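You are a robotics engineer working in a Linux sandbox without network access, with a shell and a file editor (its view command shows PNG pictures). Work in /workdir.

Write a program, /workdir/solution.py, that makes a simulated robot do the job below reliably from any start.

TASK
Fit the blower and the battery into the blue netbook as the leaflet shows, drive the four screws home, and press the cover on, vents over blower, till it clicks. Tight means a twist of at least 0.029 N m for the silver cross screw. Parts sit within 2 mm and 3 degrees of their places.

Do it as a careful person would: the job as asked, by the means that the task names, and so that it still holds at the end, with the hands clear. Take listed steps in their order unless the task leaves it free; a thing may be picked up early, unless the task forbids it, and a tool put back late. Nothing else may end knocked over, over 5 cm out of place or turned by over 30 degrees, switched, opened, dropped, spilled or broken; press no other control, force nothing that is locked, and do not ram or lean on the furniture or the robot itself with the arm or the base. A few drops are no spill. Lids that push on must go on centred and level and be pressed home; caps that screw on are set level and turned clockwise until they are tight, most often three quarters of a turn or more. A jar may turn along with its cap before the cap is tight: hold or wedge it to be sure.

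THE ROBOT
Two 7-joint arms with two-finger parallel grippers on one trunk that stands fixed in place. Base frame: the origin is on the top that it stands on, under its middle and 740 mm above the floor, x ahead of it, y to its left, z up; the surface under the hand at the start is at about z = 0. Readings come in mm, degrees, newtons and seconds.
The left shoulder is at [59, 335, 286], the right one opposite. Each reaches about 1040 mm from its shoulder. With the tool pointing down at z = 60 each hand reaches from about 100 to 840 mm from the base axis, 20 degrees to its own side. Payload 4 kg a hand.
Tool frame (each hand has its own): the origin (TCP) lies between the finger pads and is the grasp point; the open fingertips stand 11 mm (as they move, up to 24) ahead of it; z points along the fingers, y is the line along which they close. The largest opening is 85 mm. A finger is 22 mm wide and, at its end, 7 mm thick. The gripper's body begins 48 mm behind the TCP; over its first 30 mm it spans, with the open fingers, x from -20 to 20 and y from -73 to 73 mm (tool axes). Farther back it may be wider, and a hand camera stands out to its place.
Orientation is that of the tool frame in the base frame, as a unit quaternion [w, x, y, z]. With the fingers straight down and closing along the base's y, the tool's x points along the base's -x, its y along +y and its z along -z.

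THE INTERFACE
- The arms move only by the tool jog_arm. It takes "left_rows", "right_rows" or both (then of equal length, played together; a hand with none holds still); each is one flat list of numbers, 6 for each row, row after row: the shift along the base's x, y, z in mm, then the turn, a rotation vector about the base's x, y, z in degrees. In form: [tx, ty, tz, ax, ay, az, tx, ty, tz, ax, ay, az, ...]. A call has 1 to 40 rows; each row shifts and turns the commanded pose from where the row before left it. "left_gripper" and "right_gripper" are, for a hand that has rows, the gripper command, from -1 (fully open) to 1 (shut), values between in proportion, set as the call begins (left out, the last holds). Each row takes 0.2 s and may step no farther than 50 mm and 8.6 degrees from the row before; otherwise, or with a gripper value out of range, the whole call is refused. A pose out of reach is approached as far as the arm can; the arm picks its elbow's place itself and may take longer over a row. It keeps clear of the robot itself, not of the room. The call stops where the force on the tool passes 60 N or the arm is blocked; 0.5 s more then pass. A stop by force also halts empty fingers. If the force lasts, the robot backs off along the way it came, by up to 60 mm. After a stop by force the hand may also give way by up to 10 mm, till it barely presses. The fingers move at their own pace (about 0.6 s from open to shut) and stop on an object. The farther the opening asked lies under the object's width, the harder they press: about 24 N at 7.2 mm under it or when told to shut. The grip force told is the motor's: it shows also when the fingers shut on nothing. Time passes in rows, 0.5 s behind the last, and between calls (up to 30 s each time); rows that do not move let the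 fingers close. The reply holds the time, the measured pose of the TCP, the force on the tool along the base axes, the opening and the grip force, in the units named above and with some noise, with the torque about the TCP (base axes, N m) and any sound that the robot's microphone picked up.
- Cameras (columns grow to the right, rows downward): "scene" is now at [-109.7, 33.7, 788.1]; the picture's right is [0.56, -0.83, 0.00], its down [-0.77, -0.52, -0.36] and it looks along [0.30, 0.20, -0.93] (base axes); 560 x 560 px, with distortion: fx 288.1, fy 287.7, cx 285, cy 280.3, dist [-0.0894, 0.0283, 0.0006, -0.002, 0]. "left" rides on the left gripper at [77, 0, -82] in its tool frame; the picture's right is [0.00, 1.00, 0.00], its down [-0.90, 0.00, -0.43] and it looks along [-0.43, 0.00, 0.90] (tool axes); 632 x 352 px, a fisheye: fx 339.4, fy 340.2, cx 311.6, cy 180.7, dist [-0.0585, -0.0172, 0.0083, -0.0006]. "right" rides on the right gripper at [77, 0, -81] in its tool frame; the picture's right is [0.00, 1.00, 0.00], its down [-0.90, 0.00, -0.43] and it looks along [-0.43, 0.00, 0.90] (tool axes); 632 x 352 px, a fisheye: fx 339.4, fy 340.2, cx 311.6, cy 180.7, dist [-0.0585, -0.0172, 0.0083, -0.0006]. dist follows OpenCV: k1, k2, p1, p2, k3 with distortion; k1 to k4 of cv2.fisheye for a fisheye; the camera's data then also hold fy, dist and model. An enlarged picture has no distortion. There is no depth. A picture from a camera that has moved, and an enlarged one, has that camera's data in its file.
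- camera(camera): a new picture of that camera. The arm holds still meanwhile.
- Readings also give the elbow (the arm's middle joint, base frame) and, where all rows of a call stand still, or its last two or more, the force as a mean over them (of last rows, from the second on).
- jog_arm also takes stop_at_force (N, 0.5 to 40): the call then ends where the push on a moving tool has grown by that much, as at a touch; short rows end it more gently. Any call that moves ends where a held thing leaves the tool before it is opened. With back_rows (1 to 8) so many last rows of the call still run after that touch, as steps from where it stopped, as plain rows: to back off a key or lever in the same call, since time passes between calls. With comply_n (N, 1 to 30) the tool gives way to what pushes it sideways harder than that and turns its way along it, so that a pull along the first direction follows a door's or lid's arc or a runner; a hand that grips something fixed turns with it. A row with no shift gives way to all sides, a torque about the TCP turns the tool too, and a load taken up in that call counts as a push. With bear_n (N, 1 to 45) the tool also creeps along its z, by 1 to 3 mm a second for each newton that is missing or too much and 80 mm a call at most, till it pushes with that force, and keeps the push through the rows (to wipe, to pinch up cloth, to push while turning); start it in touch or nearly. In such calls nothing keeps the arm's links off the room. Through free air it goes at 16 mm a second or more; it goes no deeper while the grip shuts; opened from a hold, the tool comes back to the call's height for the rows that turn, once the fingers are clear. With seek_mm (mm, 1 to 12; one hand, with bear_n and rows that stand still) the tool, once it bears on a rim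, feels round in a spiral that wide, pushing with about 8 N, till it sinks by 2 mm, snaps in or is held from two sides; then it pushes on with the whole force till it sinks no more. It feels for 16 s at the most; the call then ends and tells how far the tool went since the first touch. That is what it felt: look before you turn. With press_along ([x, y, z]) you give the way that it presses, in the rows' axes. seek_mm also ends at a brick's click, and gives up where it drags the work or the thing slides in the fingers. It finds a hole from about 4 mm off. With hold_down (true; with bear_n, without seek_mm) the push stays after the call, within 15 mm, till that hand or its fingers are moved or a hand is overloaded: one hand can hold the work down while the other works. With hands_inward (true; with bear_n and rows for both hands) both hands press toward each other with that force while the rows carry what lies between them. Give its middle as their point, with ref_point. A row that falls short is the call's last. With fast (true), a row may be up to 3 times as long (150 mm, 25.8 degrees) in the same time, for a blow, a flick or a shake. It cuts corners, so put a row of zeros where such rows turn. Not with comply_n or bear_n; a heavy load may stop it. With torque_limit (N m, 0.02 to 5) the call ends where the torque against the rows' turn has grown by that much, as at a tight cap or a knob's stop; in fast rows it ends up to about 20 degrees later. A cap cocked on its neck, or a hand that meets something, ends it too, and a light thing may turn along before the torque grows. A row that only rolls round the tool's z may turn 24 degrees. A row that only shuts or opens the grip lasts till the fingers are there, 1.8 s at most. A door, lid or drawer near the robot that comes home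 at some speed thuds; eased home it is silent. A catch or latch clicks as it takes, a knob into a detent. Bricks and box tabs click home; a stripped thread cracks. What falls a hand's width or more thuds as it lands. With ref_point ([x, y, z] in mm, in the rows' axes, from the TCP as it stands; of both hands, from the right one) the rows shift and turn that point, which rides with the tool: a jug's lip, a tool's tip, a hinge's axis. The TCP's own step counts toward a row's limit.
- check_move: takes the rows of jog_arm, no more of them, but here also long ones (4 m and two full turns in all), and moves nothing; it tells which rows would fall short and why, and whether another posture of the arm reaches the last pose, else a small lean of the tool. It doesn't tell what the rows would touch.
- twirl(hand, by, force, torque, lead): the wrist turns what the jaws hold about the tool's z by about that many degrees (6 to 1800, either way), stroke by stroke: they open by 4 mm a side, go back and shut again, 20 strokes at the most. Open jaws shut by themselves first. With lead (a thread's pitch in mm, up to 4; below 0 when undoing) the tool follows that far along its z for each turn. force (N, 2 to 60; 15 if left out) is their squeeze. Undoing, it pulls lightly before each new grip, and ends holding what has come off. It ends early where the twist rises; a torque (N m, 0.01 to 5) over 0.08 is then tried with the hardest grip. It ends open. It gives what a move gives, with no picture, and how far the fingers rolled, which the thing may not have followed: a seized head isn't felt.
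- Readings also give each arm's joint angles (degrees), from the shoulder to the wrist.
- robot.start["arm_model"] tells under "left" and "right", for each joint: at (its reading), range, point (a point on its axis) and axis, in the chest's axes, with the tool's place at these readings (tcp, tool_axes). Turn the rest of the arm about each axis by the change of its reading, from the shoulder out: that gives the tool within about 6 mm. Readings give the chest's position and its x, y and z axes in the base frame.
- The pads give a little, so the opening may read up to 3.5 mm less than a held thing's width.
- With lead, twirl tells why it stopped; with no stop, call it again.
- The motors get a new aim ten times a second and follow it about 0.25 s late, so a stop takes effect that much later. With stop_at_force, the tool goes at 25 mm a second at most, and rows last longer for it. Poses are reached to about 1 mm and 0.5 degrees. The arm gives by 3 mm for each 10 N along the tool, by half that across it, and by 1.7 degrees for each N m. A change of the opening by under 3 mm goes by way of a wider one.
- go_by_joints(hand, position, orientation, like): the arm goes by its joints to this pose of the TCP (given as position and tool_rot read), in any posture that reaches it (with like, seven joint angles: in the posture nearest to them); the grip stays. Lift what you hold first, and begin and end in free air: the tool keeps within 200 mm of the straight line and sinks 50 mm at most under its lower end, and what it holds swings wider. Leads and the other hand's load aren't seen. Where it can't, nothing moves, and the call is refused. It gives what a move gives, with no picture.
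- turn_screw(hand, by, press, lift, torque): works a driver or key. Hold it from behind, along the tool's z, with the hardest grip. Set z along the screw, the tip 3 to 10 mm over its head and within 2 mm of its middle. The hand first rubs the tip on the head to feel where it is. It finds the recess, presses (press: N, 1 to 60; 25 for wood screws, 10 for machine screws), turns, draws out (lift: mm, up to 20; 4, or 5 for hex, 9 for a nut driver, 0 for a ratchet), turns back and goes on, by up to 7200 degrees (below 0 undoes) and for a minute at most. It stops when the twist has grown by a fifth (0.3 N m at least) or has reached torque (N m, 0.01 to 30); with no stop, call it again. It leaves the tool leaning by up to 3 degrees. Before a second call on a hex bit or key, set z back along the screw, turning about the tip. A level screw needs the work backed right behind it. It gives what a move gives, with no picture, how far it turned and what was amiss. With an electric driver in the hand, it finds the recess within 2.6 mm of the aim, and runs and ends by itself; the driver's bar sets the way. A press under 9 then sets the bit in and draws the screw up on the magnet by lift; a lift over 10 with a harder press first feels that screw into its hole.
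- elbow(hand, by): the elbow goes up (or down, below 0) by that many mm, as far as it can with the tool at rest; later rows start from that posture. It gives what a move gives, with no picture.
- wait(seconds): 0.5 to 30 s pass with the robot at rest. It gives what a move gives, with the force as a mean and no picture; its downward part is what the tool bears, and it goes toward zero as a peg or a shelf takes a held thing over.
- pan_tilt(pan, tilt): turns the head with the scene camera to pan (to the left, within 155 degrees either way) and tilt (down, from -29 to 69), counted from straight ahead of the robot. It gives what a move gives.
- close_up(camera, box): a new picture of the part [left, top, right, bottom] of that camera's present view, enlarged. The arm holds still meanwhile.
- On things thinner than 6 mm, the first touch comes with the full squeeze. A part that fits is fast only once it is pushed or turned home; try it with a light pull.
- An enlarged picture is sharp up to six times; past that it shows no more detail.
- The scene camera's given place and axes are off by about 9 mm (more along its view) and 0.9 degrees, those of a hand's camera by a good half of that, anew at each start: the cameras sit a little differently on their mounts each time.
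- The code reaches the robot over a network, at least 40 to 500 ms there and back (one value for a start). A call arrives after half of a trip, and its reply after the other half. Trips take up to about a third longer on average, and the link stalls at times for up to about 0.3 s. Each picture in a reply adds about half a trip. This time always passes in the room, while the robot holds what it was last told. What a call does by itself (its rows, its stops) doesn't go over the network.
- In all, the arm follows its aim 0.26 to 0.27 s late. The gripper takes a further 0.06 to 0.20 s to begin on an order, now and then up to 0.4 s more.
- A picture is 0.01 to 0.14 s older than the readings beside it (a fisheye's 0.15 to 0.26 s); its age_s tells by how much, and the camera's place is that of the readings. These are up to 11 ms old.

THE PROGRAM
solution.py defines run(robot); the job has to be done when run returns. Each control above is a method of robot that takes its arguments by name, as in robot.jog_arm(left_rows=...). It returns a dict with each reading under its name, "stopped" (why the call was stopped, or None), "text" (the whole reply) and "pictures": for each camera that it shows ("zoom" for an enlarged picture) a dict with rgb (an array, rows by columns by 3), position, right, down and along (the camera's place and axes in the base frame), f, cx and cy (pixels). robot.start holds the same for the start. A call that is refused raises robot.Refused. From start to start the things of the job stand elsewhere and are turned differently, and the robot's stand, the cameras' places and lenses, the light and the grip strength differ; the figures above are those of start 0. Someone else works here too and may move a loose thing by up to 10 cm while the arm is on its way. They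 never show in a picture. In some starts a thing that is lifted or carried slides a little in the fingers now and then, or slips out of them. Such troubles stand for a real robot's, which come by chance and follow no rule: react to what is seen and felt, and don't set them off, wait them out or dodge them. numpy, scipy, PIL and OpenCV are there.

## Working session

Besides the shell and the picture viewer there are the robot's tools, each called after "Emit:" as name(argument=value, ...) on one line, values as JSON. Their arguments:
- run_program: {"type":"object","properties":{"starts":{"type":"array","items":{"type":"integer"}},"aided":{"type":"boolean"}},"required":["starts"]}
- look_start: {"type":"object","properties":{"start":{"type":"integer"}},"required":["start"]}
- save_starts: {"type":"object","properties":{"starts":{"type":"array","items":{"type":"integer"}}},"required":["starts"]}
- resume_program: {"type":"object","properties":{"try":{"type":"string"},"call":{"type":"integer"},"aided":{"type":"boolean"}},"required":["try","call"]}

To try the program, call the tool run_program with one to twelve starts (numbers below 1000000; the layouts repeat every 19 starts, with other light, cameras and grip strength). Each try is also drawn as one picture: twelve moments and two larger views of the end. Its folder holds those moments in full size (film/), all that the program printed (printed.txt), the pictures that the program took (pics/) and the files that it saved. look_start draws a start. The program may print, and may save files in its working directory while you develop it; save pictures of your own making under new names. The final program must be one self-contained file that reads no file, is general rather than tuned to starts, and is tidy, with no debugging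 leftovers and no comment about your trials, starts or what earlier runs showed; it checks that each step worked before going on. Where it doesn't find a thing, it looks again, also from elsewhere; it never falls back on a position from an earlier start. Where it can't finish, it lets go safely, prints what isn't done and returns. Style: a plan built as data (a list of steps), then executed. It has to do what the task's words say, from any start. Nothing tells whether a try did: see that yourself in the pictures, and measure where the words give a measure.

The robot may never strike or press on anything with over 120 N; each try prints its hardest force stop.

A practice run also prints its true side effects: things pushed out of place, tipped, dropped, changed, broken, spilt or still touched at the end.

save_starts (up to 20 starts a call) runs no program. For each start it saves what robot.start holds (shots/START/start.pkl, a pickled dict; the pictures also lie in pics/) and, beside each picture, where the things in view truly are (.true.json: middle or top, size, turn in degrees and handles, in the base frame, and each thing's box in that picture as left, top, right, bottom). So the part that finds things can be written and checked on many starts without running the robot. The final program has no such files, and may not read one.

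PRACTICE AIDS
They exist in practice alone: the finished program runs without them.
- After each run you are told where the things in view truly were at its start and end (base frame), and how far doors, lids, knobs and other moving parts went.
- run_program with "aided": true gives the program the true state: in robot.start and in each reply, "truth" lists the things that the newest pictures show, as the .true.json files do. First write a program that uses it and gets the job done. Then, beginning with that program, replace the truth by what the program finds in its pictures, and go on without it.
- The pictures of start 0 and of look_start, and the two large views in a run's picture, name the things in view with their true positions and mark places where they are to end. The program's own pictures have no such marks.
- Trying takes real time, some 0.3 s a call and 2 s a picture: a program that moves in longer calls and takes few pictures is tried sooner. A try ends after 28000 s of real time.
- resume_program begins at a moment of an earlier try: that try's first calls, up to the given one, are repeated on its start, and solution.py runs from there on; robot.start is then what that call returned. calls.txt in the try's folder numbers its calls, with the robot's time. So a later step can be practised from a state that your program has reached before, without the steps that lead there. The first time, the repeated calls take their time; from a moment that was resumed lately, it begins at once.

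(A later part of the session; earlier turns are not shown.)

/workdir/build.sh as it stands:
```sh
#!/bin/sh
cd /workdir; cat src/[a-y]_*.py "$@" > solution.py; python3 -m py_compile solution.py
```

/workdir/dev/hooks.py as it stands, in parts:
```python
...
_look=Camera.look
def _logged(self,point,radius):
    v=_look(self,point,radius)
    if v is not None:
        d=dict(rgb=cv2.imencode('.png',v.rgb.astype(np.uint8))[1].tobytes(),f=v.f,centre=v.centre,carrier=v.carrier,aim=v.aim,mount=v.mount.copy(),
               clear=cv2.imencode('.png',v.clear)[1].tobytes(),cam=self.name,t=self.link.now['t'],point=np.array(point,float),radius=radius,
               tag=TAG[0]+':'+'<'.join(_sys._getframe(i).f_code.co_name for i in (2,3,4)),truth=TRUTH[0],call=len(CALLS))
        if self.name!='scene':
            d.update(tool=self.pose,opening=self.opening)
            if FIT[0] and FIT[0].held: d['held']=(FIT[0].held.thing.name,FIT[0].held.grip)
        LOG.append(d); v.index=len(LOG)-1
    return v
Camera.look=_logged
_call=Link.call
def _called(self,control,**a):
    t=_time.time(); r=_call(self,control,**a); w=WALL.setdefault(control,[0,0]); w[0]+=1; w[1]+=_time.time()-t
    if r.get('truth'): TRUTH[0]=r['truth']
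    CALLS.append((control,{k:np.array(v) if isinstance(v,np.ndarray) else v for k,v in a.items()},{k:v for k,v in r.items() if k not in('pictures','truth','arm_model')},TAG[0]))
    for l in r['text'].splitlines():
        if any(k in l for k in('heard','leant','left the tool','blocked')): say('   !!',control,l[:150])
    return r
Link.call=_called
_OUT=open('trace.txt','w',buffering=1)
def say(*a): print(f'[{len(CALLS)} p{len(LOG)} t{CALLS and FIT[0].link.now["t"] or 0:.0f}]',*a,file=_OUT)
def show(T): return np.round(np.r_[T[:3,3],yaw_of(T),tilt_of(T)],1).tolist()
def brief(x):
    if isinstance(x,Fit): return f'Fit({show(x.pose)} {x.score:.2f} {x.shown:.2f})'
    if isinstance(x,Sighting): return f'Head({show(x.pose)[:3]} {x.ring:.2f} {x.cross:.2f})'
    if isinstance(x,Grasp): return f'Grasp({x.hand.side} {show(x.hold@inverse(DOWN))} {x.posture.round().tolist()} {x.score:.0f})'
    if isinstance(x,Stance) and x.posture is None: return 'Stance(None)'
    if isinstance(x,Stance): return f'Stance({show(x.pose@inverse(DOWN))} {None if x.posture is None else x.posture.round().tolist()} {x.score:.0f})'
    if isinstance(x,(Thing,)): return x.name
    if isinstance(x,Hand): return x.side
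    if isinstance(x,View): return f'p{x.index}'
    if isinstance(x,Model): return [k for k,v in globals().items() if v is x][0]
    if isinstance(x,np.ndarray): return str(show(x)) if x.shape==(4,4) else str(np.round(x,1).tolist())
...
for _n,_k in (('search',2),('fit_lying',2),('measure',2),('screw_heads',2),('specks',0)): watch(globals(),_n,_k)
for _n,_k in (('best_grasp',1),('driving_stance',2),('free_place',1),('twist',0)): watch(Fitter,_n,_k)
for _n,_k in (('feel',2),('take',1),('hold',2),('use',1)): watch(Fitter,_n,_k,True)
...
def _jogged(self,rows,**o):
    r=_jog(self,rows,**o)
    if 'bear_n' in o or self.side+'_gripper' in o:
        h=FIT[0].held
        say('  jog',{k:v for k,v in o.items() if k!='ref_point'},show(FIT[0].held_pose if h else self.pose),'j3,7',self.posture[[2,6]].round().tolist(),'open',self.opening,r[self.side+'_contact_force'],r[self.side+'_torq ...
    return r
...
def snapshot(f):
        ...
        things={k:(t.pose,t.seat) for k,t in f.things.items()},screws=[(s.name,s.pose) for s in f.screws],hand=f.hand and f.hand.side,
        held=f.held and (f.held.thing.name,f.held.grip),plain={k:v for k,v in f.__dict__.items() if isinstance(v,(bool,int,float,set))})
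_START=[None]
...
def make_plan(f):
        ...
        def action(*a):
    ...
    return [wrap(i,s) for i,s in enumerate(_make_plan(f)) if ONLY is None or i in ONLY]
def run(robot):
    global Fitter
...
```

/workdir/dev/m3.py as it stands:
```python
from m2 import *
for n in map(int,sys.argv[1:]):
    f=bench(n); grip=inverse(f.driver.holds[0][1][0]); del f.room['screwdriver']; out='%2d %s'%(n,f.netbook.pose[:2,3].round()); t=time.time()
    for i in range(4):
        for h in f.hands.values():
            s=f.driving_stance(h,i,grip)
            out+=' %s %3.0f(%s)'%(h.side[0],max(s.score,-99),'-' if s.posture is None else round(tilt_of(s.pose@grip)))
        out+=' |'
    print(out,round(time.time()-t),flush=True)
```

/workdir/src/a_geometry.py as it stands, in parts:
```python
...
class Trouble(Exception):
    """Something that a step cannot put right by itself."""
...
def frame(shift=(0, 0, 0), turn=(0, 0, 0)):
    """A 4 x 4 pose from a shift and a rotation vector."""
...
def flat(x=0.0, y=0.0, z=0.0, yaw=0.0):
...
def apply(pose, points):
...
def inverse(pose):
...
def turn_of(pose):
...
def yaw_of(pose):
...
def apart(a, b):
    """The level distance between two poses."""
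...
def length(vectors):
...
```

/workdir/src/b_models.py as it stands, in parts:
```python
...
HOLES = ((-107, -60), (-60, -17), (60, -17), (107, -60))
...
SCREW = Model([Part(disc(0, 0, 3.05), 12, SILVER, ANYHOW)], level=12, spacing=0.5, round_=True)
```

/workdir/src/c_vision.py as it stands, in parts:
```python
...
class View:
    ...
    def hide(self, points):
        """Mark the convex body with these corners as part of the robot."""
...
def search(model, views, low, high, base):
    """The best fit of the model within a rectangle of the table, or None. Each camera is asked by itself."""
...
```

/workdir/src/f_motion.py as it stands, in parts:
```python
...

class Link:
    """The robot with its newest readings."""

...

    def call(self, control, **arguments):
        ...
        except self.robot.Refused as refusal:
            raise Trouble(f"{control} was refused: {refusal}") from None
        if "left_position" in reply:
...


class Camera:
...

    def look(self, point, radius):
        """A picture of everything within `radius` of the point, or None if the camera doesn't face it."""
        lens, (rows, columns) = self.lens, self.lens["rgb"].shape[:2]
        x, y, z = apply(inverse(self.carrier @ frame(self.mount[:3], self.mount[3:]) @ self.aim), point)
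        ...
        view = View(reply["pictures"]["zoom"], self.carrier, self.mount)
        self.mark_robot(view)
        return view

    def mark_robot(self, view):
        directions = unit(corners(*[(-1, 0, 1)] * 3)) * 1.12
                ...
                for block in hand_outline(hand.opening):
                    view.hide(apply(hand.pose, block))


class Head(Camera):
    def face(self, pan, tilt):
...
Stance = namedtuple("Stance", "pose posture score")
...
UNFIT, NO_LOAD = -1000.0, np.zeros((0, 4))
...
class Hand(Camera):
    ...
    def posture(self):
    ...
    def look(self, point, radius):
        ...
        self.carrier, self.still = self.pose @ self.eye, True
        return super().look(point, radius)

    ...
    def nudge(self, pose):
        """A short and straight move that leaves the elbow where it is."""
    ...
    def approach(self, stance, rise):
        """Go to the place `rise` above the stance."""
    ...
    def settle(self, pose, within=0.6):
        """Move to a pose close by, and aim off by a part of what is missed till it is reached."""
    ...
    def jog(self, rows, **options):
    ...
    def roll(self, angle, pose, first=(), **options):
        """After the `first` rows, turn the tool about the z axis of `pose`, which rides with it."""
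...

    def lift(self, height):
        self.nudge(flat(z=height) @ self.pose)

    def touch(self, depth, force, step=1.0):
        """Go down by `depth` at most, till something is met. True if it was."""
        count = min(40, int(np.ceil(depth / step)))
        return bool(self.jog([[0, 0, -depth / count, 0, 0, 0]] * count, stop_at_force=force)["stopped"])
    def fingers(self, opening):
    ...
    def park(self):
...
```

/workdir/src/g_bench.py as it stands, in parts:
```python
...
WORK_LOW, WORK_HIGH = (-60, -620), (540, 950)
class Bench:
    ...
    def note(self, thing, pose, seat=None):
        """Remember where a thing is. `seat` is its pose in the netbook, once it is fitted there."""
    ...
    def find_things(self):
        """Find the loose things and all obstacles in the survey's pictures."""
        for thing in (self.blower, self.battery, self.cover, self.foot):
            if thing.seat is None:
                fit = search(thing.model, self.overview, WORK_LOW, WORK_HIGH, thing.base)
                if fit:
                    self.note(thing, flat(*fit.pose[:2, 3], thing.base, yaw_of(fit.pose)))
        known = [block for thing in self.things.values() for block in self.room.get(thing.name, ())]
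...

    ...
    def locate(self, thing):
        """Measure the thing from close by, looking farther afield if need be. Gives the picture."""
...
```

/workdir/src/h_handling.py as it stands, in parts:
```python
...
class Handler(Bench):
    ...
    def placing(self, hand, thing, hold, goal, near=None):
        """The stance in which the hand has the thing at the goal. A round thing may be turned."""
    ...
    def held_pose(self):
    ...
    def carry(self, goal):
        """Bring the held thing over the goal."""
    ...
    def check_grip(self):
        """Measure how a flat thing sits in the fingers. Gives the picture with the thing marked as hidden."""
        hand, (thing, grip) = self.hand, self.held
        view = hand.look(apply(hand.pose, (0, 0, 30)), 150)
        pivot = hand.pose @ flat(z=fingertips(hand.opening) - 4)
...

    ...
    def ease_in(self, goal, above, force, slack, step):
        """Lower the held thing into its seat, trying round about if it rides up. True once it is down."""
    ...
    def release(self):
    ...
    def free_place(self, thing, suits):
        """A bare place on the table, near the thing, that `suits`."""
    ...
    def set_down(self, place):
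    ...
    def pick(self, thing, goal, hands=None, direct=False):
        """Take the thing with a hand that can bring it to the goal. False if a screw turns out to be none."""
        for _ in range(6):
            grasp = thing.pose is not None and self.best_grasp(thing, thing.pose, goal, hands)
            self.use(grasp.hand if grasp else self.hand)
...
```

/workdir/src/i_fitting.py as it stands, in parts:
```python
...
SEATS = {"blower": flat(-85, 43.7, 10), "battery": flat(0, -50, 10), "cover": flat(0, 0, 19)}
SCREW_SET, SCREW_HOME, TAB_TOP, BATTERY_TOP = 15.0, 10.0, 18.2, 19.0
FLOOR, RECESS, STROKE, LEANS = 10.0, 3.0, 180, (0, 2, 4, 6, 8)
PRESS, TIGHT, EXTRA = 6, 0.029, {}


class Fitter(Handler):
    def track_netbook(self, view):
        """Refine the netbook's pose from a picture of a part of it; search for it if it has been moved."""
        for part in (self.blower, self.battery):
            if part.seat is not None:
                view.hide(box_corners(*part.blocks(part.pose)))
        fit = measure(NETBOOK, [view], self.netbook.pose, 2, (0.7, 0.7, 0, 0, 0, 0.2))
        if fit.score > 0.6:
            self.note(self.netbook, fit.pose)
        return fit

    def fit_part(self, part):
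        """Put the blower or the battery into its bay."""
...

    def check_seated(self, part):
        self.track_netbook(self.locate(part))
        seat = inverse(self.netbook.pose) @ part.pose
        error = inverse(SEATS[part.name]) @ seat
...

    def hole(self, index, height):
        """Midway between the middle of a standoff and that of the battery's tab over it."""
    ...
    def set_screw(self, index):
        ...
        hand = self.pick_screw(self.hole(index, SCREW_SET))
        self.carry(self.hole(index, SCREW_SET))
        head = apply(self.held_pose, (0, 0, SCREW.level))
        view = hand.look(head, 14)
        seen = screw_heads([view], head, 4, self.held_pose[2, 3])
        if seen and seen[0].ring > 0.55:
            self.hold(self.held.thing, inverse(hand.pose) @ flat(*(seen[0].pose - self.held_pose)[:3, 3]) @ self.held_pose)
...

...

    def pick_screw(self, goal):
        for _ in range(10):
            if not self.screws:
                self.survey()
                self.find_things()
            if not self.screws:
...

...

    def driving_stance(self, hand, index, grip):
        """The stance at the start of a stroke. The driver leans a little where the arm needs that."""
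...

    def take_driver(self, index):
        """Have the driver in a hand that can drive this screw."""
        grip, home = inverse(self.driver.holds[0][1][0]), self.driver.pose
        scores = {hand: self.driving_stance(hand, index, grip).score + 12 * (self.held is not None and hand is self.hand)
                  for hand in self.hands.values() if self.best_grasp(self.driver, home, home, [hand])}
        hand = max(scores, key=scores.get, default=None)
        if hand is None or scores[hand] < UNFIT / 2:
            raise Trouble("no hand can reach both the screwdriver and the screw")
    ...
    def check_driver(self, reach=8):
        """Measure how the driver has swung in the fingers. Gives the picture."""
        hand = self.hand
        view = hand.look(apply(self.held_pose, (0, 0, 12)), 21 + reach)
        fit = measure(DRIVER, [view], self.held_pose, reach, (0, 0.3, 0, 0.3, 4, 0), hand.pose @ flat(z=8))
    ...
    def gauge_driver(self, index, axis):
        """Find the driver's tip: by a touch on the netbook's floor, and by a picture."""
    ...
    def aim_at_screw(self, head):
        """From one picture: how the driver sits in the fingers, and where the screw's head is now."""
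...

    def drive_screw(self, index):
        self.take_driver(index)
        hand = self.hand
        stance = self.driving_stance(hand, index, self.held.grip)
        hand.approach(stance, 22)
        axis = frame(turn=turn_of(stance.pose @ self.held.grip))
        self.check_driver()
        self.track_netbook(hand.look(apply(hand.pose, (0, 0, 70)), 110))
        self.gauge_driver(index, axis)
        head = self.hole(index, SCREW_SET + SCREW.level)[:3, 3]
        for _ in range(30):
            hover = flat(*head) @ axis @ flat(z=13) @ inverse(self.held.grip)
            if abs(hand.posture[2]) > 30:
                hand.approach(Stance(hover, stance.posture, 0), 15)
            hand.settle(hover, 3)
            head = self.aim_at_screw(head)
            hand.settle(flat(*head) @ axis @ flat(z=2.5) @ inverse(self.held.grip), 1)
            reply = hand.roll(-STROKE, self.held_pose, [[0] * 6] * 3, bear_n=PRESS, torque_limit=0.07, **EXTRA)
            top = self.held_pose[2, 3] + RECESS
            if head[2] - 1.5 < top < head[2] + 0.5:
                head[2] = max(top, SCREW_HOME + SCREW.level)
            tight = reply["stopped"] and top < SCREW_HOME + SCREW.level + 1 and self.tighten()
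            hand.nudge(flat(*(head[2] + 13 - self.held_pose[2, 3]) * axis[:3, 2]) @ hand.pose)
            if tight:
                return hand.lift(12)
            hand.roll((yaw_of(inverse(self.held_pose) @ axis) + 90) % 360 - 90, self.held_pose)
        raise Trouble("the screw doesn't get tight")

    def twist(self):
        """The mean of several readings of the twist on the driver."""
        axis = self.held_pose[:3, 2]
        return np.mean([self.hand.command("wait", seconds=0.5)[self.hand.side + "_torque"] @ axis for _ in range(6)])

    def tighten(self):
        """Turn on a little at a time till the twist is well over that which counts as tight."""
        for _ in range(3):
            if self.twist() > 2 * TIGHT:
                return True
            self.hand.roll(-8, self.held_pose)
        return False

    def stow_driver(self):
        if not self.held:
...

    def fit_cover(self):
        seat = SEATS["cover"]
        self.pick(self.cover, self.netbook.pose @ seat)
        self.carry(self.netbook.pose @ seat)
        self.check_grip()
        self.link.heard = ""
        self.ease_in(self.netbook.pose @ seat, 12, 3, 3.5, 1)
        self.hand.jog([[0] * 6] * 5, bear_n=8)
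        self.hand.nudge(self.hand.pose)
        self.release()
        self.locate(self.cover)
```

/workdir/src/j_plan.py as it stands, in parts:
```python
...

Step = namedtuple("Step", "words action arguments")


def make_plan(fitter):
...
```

```bash
cd /workdir && python3 - <<'E'
import re
def sub(path, old, new):
    s=open(path).read(); assert s.count(old)==1, (path, old, s.count(old)); open(path,'w').write(s.replace(old,new))
f='src/f_motion.py'
sub(f,'''    def look(self, point, radius):
        """A picture of everything within `radius` of the point, or None if the camera doesn't face it."""
        lens,''','''    def look(self, point, radius, at_load=False):
        """A picture of everything within `radius` of the point, or None if the camera doesn't face it."""
        lens,''')
sub(f,'''        self.mark_robot(view)
        return view

    def mark_robot(self, view):''','''        self.mark_robot(view, at_load)
        return view

    def mark_robot(self, view, at_load):''')
sub(f,'''                    view.hide(apply(hand.pose, block))
''','''                    view.hide(apply(hand.pose, block))
            if len(hand.load) and not at_load:
                view.hide(apply(hand.pose, np.vstack([ball[:3] + 1.4 * ball[3] * directions for ball in hand.load])))
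''')
sub(f,'''    def look(self, point, radius):
        if not self.still:''','''    def look(self, point, radius, at_load=False):
        if not self.still:''')
sub(f,"return super().look(point, radius)","return super().look(point, radius, at_load)")
sub(f,'''    def lift(self, height):
        self.nudge(flat(z=height) @ self.pose)
''','''    def lift(self, height):
        try:
            self.nudge(flat(z=height) @ self.pose)
        except Stuck:
            self.jog([[0, 0, height / 8, 0, 0, 0]] * 8)
''')
sub(f,'''class Link:''','''class Stuck(Trouble):
    """The robot has refused a call."""


class Link:''')
sub(f,'raise Trouble(f"{control} was refused','raise Stuck(f"{control} was refused')
h='src/h_handling.py'
sub(h,"view = hand.look(apply(hand.pose, (0, 0, 30)), 150)","view = hand.look(apply(hand.pose, (0, 0, 30)), 150, at_load=True)")
sub(h,'''        for _ in range(6):
            grasp = thing.pose is not None''','''        if self.held and self.held.thing is thing:
            return True
        for _ in range(6):
            grasp = thing.pose is not None''')
i='src/i_fitting.py'
s=open(i).read()
a=s.index('    def fit_part(self, part):'); b=s.index('    def check_seated')
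s=s[:a]+'''    def bring(self, part):
        """Hold the part over its place, with both it and the netbook measured. Gives the place."""
        seat = SEATS[part.name]
        self.pick(part, self.netbook.pose @ seat)
        for _ in range(3):
            self.carry(self.netbook.pose @ seat)
            view = self.check_grip()
            if part is self.cover or self.track_netbook(view):
                return self.netbook.pose @ seat
            self.locate(self.netbook)
        raise Trouble(f"the netbook doesn't show under the {part.name}")

    def press(self, force):
        self.hand.jog([[0] * 6] * 5, bear_n=force)
        self.hand.nudge(self.hand.pose)

    def fit_part(self, part):
        """Put the blower or the battery into its bay."""
        if not self.ease_in(self.bring(part), 10, 3, 1.5, 0.7):
            raise Trouble(f"the {part.name} doesn't go into its bay")
        self.press(8)
        self.release()
        self.check_seated(part)

'''+s[b:]
s=s.replace('''            self.note(self.netbook, fit.pose)
        return fit
''','''            self.note(self.netbook, fit.pose)
        return fit.score > 0.6
''').replace('"""Refine the netbook\'s pose from a picture of a part of it; search for it if it has been moved."""','"""Refine the netbook\'s pose from a picture of a part of it. False if it isn\'t where it was."""')
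s=s.replace('''        self.track_netbook(self.locate(part))
''','''        if not self.track_netbook(self.locate(part)) and part is not self.cover:
            self.locate(self.netbook)
''')
s=s.replace("view = hand.look(head, 14)","view = hand.look(head, 14, at_load=True)")
s=s.replace('''        self.carry(self.hole(index, SCREW_SET))
        head =''','''        self.carry(self.hole(index, SCREW_SET))
        if not self.track_netbook(hand.look(apply(hand.pose, (0, 0, 40)), 110)):
            self.locate(self.netbook)
            self.carry(self.hole(index, SCREW_SET))
        head =''')
s=s.replace('''    def pick_screw(self, goal):
        for _ in range(10):
''','''    def pick_screw(self, goal):
        for _ in range(10):
            if self.held:
                return self.hand
''')
s=s.replace("FLOOR, RECESS, STROKE, LEANS = 10.0, 3.0, 180, (0, 2, 4, 6, 8)\nPRESS, TIGHT, EXTRA = 6, 0.029, {}\n",
 "FLOOR, RECESS = 10.0, 3.0\nPRESS, TWIST = 6, 0.07\nDriving = namedtuple(\"Driving\", \"stance stroke score\")\n")
a=s.index('    def driving_stance'); b=s.index('    def take_driver')
s=s[:a]+'''    def driving(self, hand, index, grip):
        """The stance at the start of each stroke, and its length. The driver leans a little where the arm needs that."""
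        tip, best = self.hole(index, SCREW_HOME + SCREW.level), Driving(None, 0, UNFIT / 2)
        for cost, lean, stroke in sorted((4 * lean + 12 * (stroke < 180), lean, stroke)
                                         for lean in range(0, 9, 2) for stroke in (180, 90)):
            if best.score > 28 - cost:
                break
            options = itertools.product(range(0, 360, 30 if lean else 360), range(0, 360, 15))
            stance = hand.stance([tip @ flat(yaw=way) @ frame(turn=(lean, 0, 0)) @ flat(yaw=yaw) @ inverse(grip)
                                  for way, yaw in options], self.driver.width, cost, rise=20, stroke=stroke)
            best = max(best, Driving(stance, stroke, stance.score), key=lambda driving: driving.score)
        return best

'''+s[b:]
s=s.replace("self.driving_stance(hand, index, grip).score","self.driving(hand, index, grip).score")
s=s.replace("if hand is None or scores[hand] < UNFIT / 2:","if hand is None or scores[hand] < UNFIT / 4:")
s=s.replace("view = hand.look(apply(self.held_pose, (0, 0, 12)), 21 + reach)","view = hand.look(apply(self.held_pose, (0, 0, 12)), 21 + reach, at_load=True)")
a=s.index('    def drive_screw'); b=s.index('    def stow_driver')
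s=s[:a]+'''    def drive_screw(self, index):
        """Turn the screw in, stroke by stroke, till it is down and has stopped two strokes by its twist."""
        self.take_driver(index)
        hand = self.hand
        for _ in range(2):
            stance, stroke, _ = self.driving(hand, index, self.held.grip)
            if stance is None:
                raise Trouble("the screw can't be reached as the screwdriver is held")
            hand.approach(stance, 22)
            if self.track_netbook(hand.look(apply(hand.pose, (0, 0, 70)), 110)):
                break
            self.locate(self.netbook)
        axis = frame(turn=turn_of(stance.pose @ self.held.grip))
        self.check_driver()
        self.gauge_driver(index, axis)
        head, stops = self.hole(index, self.heights[index])[:3, 3], 0
        for _ in range(3600 // stroke):
            hover = flat(*head) @ axis @ flat(z=13) @ inverse(self.held.grip)
            if abs(hand.posture[2]) > 30:
                hand.approach(Stance(hover, stance.posture, 0), 15)
            hand.settle(hover, 3)
            head = self.aim_at_screw(head)
            hand.settle(flat(*head) @ axis @ flat(z=2.5) @ inverse(self.held.grip), 1)
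            reply = hand.roll(-stroke, self.held_pose, [[0] * 6] * 3, bear_n=PRESS, torque_limit=TWIST)
            top = self.held_pose[2, 3] + RECESS
            if head[2] - 1.5 < top < head[2] + 0.5:
                self.heights[index] = head[2] = max(top, SCREW_HOME + SCREW.level)
            down = top < SCREW_HOME + SCREW.level + 1.2
            stops = stops + 1 if down and "torque" in (reply["stopped"] or "") else 0
            if down or reply["stopped"]:
                self.draw_out()
            hand.nudge(flat(*(head[2] + 13 - self.held_pose[2, 3]) * axis[:3, 2]) @ hand.pose)
            if stops == 2:
                return hand.lift(12)
            hand.roll((yaw_of(inverse(self.held_pose) @ axis) + 90) % 360 - 90, self.held_pose)
        raise Trouble("the screw doesn't get tight")

    def draw_out(self):
        """Take the twist off the bit and lift it out of the head, so that the netbook doesn't come along."""
        up = [*self.held_pose[:3, 2], 0, 0, 0]
        for back in (2, 2, -2, 4):
            self.hand.roll(back, self.held_pose, [up])
            if not self.hand.jog([up] * 7, stop_at_force=4)["stopped"]:
                return

'''+s[b:]
a=s.index('    def fit_cover')
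s=s[:a]+'''    def fit_cover(self):
        if not self.clicked:
            if not self.held:
                self.locate(self.netbook)
            place = self.bring(self.cover)
            self.link.heard = ""
            if self.ease_in(place, 12, 3, 3.5, 1):
                for force in (8, 14, 22):
                    if not self.clicked:
                        self.press(force)
                        self.clicked = "snap" in self.link.heard
            if not self.clicked:
                self.hand.lift(self.cover.rise)
                self.locate(self.netbook)
                raise Trouble("the cover doesn't click")
        if self.held:
            self.release()
        self.check_seated(self.cover)

    # -- when a step has gone wrong

    def recover(self):
        """Take stock of what the hand holds and raise it clear."""
        hand = self.hand
        if self.held and not len(hand.load):
            thing, pose = self.held.thing, self.held_pose
            self.held = None
            self.note(thing, flat(*pose[:2, 3], 0, yaw_of(pose)))
        if hand and hand.pose[2, 3] < 160:
            if not self.held:
                hand.fingers(min(hand.opening + 9, 85))
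            hand.lift(35)

    def give_up(self):
        """Put down what is held, and take the hands away."""
        if self.held and self.held.thing is self.driver:
            with contextlib.suppress(Trouble):
                self.stow_driver()
        if self.held and len(self.hand.load):
            thing, grip = self.held
            self.set_down(self.free_place(thing, lambda place: self.placing(self.hand, thing, inverse(grip), place).score > 0))
        self.park()
'''
s=s.replace('''class Fitter(Handler):
''','''class Fitter(Handler):
    """Does the steps. `heights` are those of the four screws' heads, `clicked` tells of the cover."""

    def __init__(self, robot):
        super().__init__(robot)
        self.heights, self.clicked = [SCREW_SET + SCREW.level] * len(HOLES), False

''')
open(i,'w').write(s)
j='src/j_plan.py'
s=open(j).read()
a=s.index('def run(robot)')
s=s[:a]+'''def attempt(fitter, step):
    """Do a step, trying again after trouble. Gives the last trouble, or None if the step is done."""
    last = None
    for _ in range(ATTEMPTS):
        try:
            step.action(*step.arguments)
            return None
        except Trouble as trouble:
            last = trouble
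            with contextlib.suppress(Trouble):
                fitter.recover()
    return last


def run(robot):
    fitter = Fitter(robot)
    plan = make_plan(fitter)
    for index, step in enumerate(plan):
        trouble = attempt(fitter, step)
        if trouble:
            with contextlib.suppress(Trouble):
                fitter.give_up()
            print(f"Stopped because {trouble}. Not done: " + "; ".join(step.words for step in plan[index:]) + ".")
            return
    print("All steps are done.")
'''
s=s.replace('Step = namedtuple("Step", "words action arguments")\n','Step = namedtuple("Step", "words action arguments")\nATTEMPTS = 5\n')
open(j,'w').write(s)
k='dev/hooks.py'
sub(k,"def _logged(self,point,radius):\n    v=_look(self,point,radius)","def _logged(self,point,radius,at_load=False):\n    v=_look(self,point,radius,at_load)")
sub(k,"('driving_stance',2),('free_place',1),('twist',0))","('driving',2),('free_place',1))")
sub(k,"    if isinstance(x,Stance) and x.posture is None:","    if isinstance(x,Driving): return f'Driving({brief(x.stance)} {x.stroke})'\n    if isinstance(x,Stance) and x.posture is None:")
sub(k,"    if r.get('truth'): TRUTH[0]=r['truth']\n","""    if r.get('truth'):
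        TRUTH[0]=r['truth']
        for t in r['truth']:
            seen=_SEEN.setdefault(t['name'],[]); c=np.array(t['centre'])
            if not any(length(c-o)<3 and abs(t.get('tilt',0)-tl)<8 for o,tl in seen):
                if r['t']>0 and not (FIT[0].held and FIT[0].held.thing.name.split()[0] in t['name'] and length(FIT[0].held_pose[:2,3]-c[:2])<25): say('   TRUE',t['name'],t['centre'],t['yaw'],t.get('tilt'),'(first)' if not seen else '')
                seen.append((c,t.get('tilt',0)))
""")
sub(k,"_call=Link.call\n","_call=Link.call; _SEEN={}\n")
sub(k,"isinstance(v,(bool,int,float,set))})","isinstance(v,(bool,int,float,set))} | dict(heights=list(f.heights)))")
sub(k,"    if 'bear_n' in o or self.side+'_gripper' in o:","    if 'bear_n' in o or self.side+'_gripper' in o or (o.get('stop_at_force')==4 and r['stopped']):")
sub(k,"r[self.side+'_torque'],r['stopped'] or '')","r[self.side+'_torque'],(r['stopped'] or '')[:60])")
E
./build.sh dev/hooks.py && cd dev && sed -i 's/s=f.driving_stance(h,i,grip)/s,st,_=f.driving(h,i,grip); s=s or Stance(None,None,-99)/; s/round(tilt_of(s.pose@grip)))/str(round(tilt_of(s.pose@grip)))+"hq"[st==90])/' m3.py && (python3 m3.py 0 2 4 6 7 8 9 10 11 & python3 m3.py 1 3 5 12 13 14 15 16 17 18; wait)
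```

```text
 0 [285. 200.] r  35(0h) l  10(4h) | r  36(0h) l  36(0h) | r  37(0h) l  36(0h) | r  36(0h) l  36(0h) | 0
 1 [285. 250.] r  33(0h) l  11(4h) | r  36(0h) l  35(0h) | r  36(0h) l  36(0h) | r  36(0h) l  36(0h) | 0
 3 [235.  50.] r  34(0h) l  32(0h) | r  35(0h) l  34(0h) | r  35(0h) l  34(0h) | r  35(0h) l  34(0h) | 0
 2 [235. 250.] r  -6(6h) l -99(-) | r  35(0h) l   6(6h) | r  37(0h) l  36(0h) | r  36(0h) l  35(0h) | 1
 5 [235. 150.] r  10(4h) l -99(-) | r  35(0h) l  29(0h) | r  36(0h) l  36(0h) | r  36(0h) l  36(0h) | 1
12 [285. 200.] r  35(0h) l  10(4h) | r  36(0h) l  36(0h) | r  36(0h) l  36(0h) | r  36(0h) l  36(0h) | 0
 4 [235. 350.] r -99(-) l  13(4h) | r   4(8h) l  17(4h) | r  35(0h) l   8(6h) | r  13(0q) l  -3(8h) | 1
13 [235. -50.] r  33(0h) l  34(0h) | r  33(0h) l  34(0h) | r  34(0h) l  34(0h) | r  32(0h) l  34(0h) | 0
 6 [235. 300.] r -13(8h) l -99(-) | r  31(0h) l   7(6h) | r  35(0h) l  19(2h) | r  30(0h) l  17(4h) | 1
14 [285. 200.] r  35(0h) l  11(4h) | r  36(0h) l  36(0h) | r  36(0h) l  36(0h) | r  36(0h) l  36(0h) | 0
 7 [285. 300.] r   4(8h) l  19(2h) | r  25(2h) l  35(0h) | r  36(0h) l  36(0h) | r  36(0h) l  36(0h) | 0
15 [235. 450.] r -99(-) l  36(0h) | r -99(-) l  36(0h) | r  14(4h) l  12(4h) | r  -8(6h) l -99(-) | 1
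 8 [285. 300.] r   4(8h) l  19(2h) | r  25(2h) l  36(0h) | r  37(0h) l  36(0h) | r  36(0h) l  36(0h) | 0
 9 [285.   0.] r  34(0h) l  34(0h) | r  34(0h) l  34(0h) | r  34(0h) l  34(0h) | r  34(0h) l  34(0h) | 0
16 [235. 350.] r -99(-) l  12(4h) | r   4(8h) l  16(4h) | r  35(0h) l   7(6h) | r  13(0q) l  -3(8h) | 1
10 [285. 200.] r  35(0h) l  10(4h) | r  36(0h) l  36(0h) | r  36(0h) l  36(0h) | r  36(0h) l  36(0h) | 0
17 [285. 250.] r  33(0h) l  11(4h) | r  36(0h) l  35(0h) | r  37(0h) l  36(0h) | r  37(0h) l  36(0h) | 0
11 [235. 200.] r  -7(6h) l -99(-) | r  35(0h) l  12(4h) | r  36(0h) l  34(0h) | r  36(0h) l  34(0h) | 1
18 [235. 350.] r -99(-) l  13(4h) | r   3(8h) l  17(4h) | r  35(0h) l   8(6h) | r  13(0q) l  -3(8h) | 1
```

```bash
cd /workdir && (python3 -m pyflakes solution.py 2>&1 || true) | head; sed -n 1,75p src/i_fitting.py
```

```text
python3.13: No module named pyflakes
# ---------------------------------------------------------------- the steps of the job

SEATS = {"blower": flat(-85, 43.7, 10), "battery": flat(0, -50, 10), "cover": flat(0, 0, 19)}
SCREW_SET, SCREW_HOME, TAB_TOP, BATTERY_TOP = 15.0, 10.0, 18.2, 19.0
FLOOR, RECESS = 10.0, 3.0
PRESS, TWIST = 6, 0.07
Driving = namedtuple("Driving", "stance stroke score")


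class Fitter(Handler):
    """Does the steps. `heights` are those of the four screws' heads, `clicked` tells of the cover."""

    def __init__(self, robot):
        super().__init__(robot)
        self.heights, self.clicked = [SCREW_SET + SCREW.level] * len(HOLES), False

    def track_netbook(self, view):
        """Refine the netbook's pose from a picture of a part of it. False if it isn't where it was."""
        for part in (self.blower, self.battery):
            if part.seat is not None:
                view.hide(box_corners(*part.blocks(part.pose)))
        fit = measure(NETBOOK, [view], self.netbook.pose, 2, (0.7, 0.7, 0, 0, 0, 0.2))
        if fit.score > 0.6:
            self.note(self.netbook, fit.pose)
        return fit.score > 0.6

    def bring(self, part):
        """Hold the part over its place, with both it and the netbook measured. Gives the place."""
        seat = SEATS[part.name]
        self.pick(part, self.netbook.pose @ seat)
        for _ in range(3):
            self.carry(self.netbook.pose @ seat)
            view = self.check_grip()
            if part is self.cover or self.track_netbook(view):
                return self.netbook.pose @ seat
            self.locate(self.netbook)
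        raise Trouble(f"the netbook doesn't show under the {part.name}")

    def press(self, force):
        self.hand.jog([[0] * 6] * 5, bear_n=force)
        self.hand.nudge(self.hand.pose)

    def fit_part(self, part):
        """Put the blower or the battery into its bay."""
        if not self.ease_in(self.bring(part), 10, 3, 1.5, 0.7):
            raise Trouble(f"the {part.name} doesn't go into its bay")
        self.press(8)
        self.release()
        self.check_seated(part)

    def check_seated(self, part):
        if not self.track_netbook(self.locate(part)) and part is not self.cover:
            self.locate(self.netbook)
        seat = inverse(self.netbook.pose) @ part.pose
        error = inverse(SEATS[part.name]) @ seat
        if length(error[:3, 3]) > 1.5 or length(turn_of(error)) > 2:
            raise Trouble(f"the {part.name} doesn't sit in its place")
        self.note(part, part.pose, seat)

    def hole(self, index, height):
        """Midway between the middle of a standoff and that of the battery's tab over it."""
        middle = (apply(self.netbook.pose, (*HOLES[index], 0)) + apply(self.battery.pose, (*TABS[index], 0))) / 2
        return flat(*middle[:2], height)

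    def set_screw(self, index):
        """Stand a screw in its hole."""
        hand = self.pick_screw(self.hole(index, SCREW_SET))
        self.carry(self.hole(index, SCREW_SET))
        if not self.track_netbook(hand.look(apply(hand.pose, (0, 0, 40)), 110)):
            self.locate(self.netbook)
            self.carry(self.hole(index, SCREW_SET))
        head = apply(self.held_pose, (0, 0, SCREW.level))
        view = hand.look(head, 14, at_load=True)
        seen = screw_heads([view], head, 4, self.held_pose[2, 3])
```

```bash
cd /workdir && python3 - <<'E'
def sub(path, old, new):
    s=open(path).read(); assert s.count(old)==1, (path, old, s.count(old)); open(path,'w').write(s.replace(old,new))
sub('src/g_bench.py','''        for thing in (self.blower, self.battery, self.cover, self.foot):
            if thing.seat is None:
                fit = search(thing.model, self.overview, WORK_LOW, WORK_HIGH, thing.base)
                if fit:
''','''        for thing in (self.netbook, self.blower, self.battery, self.cover, self.foot):
            if thing.seat is None:
                fit = search(thing.model, self.overview, WORK_LOW, WORK_HIGH, thing.base)
                if fit and (thing is not self.netbook or apart(fit.pose, thing.pose) > 8):
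''')
E
./build.sh dev/hooks.py
```

```text
(no output)
```

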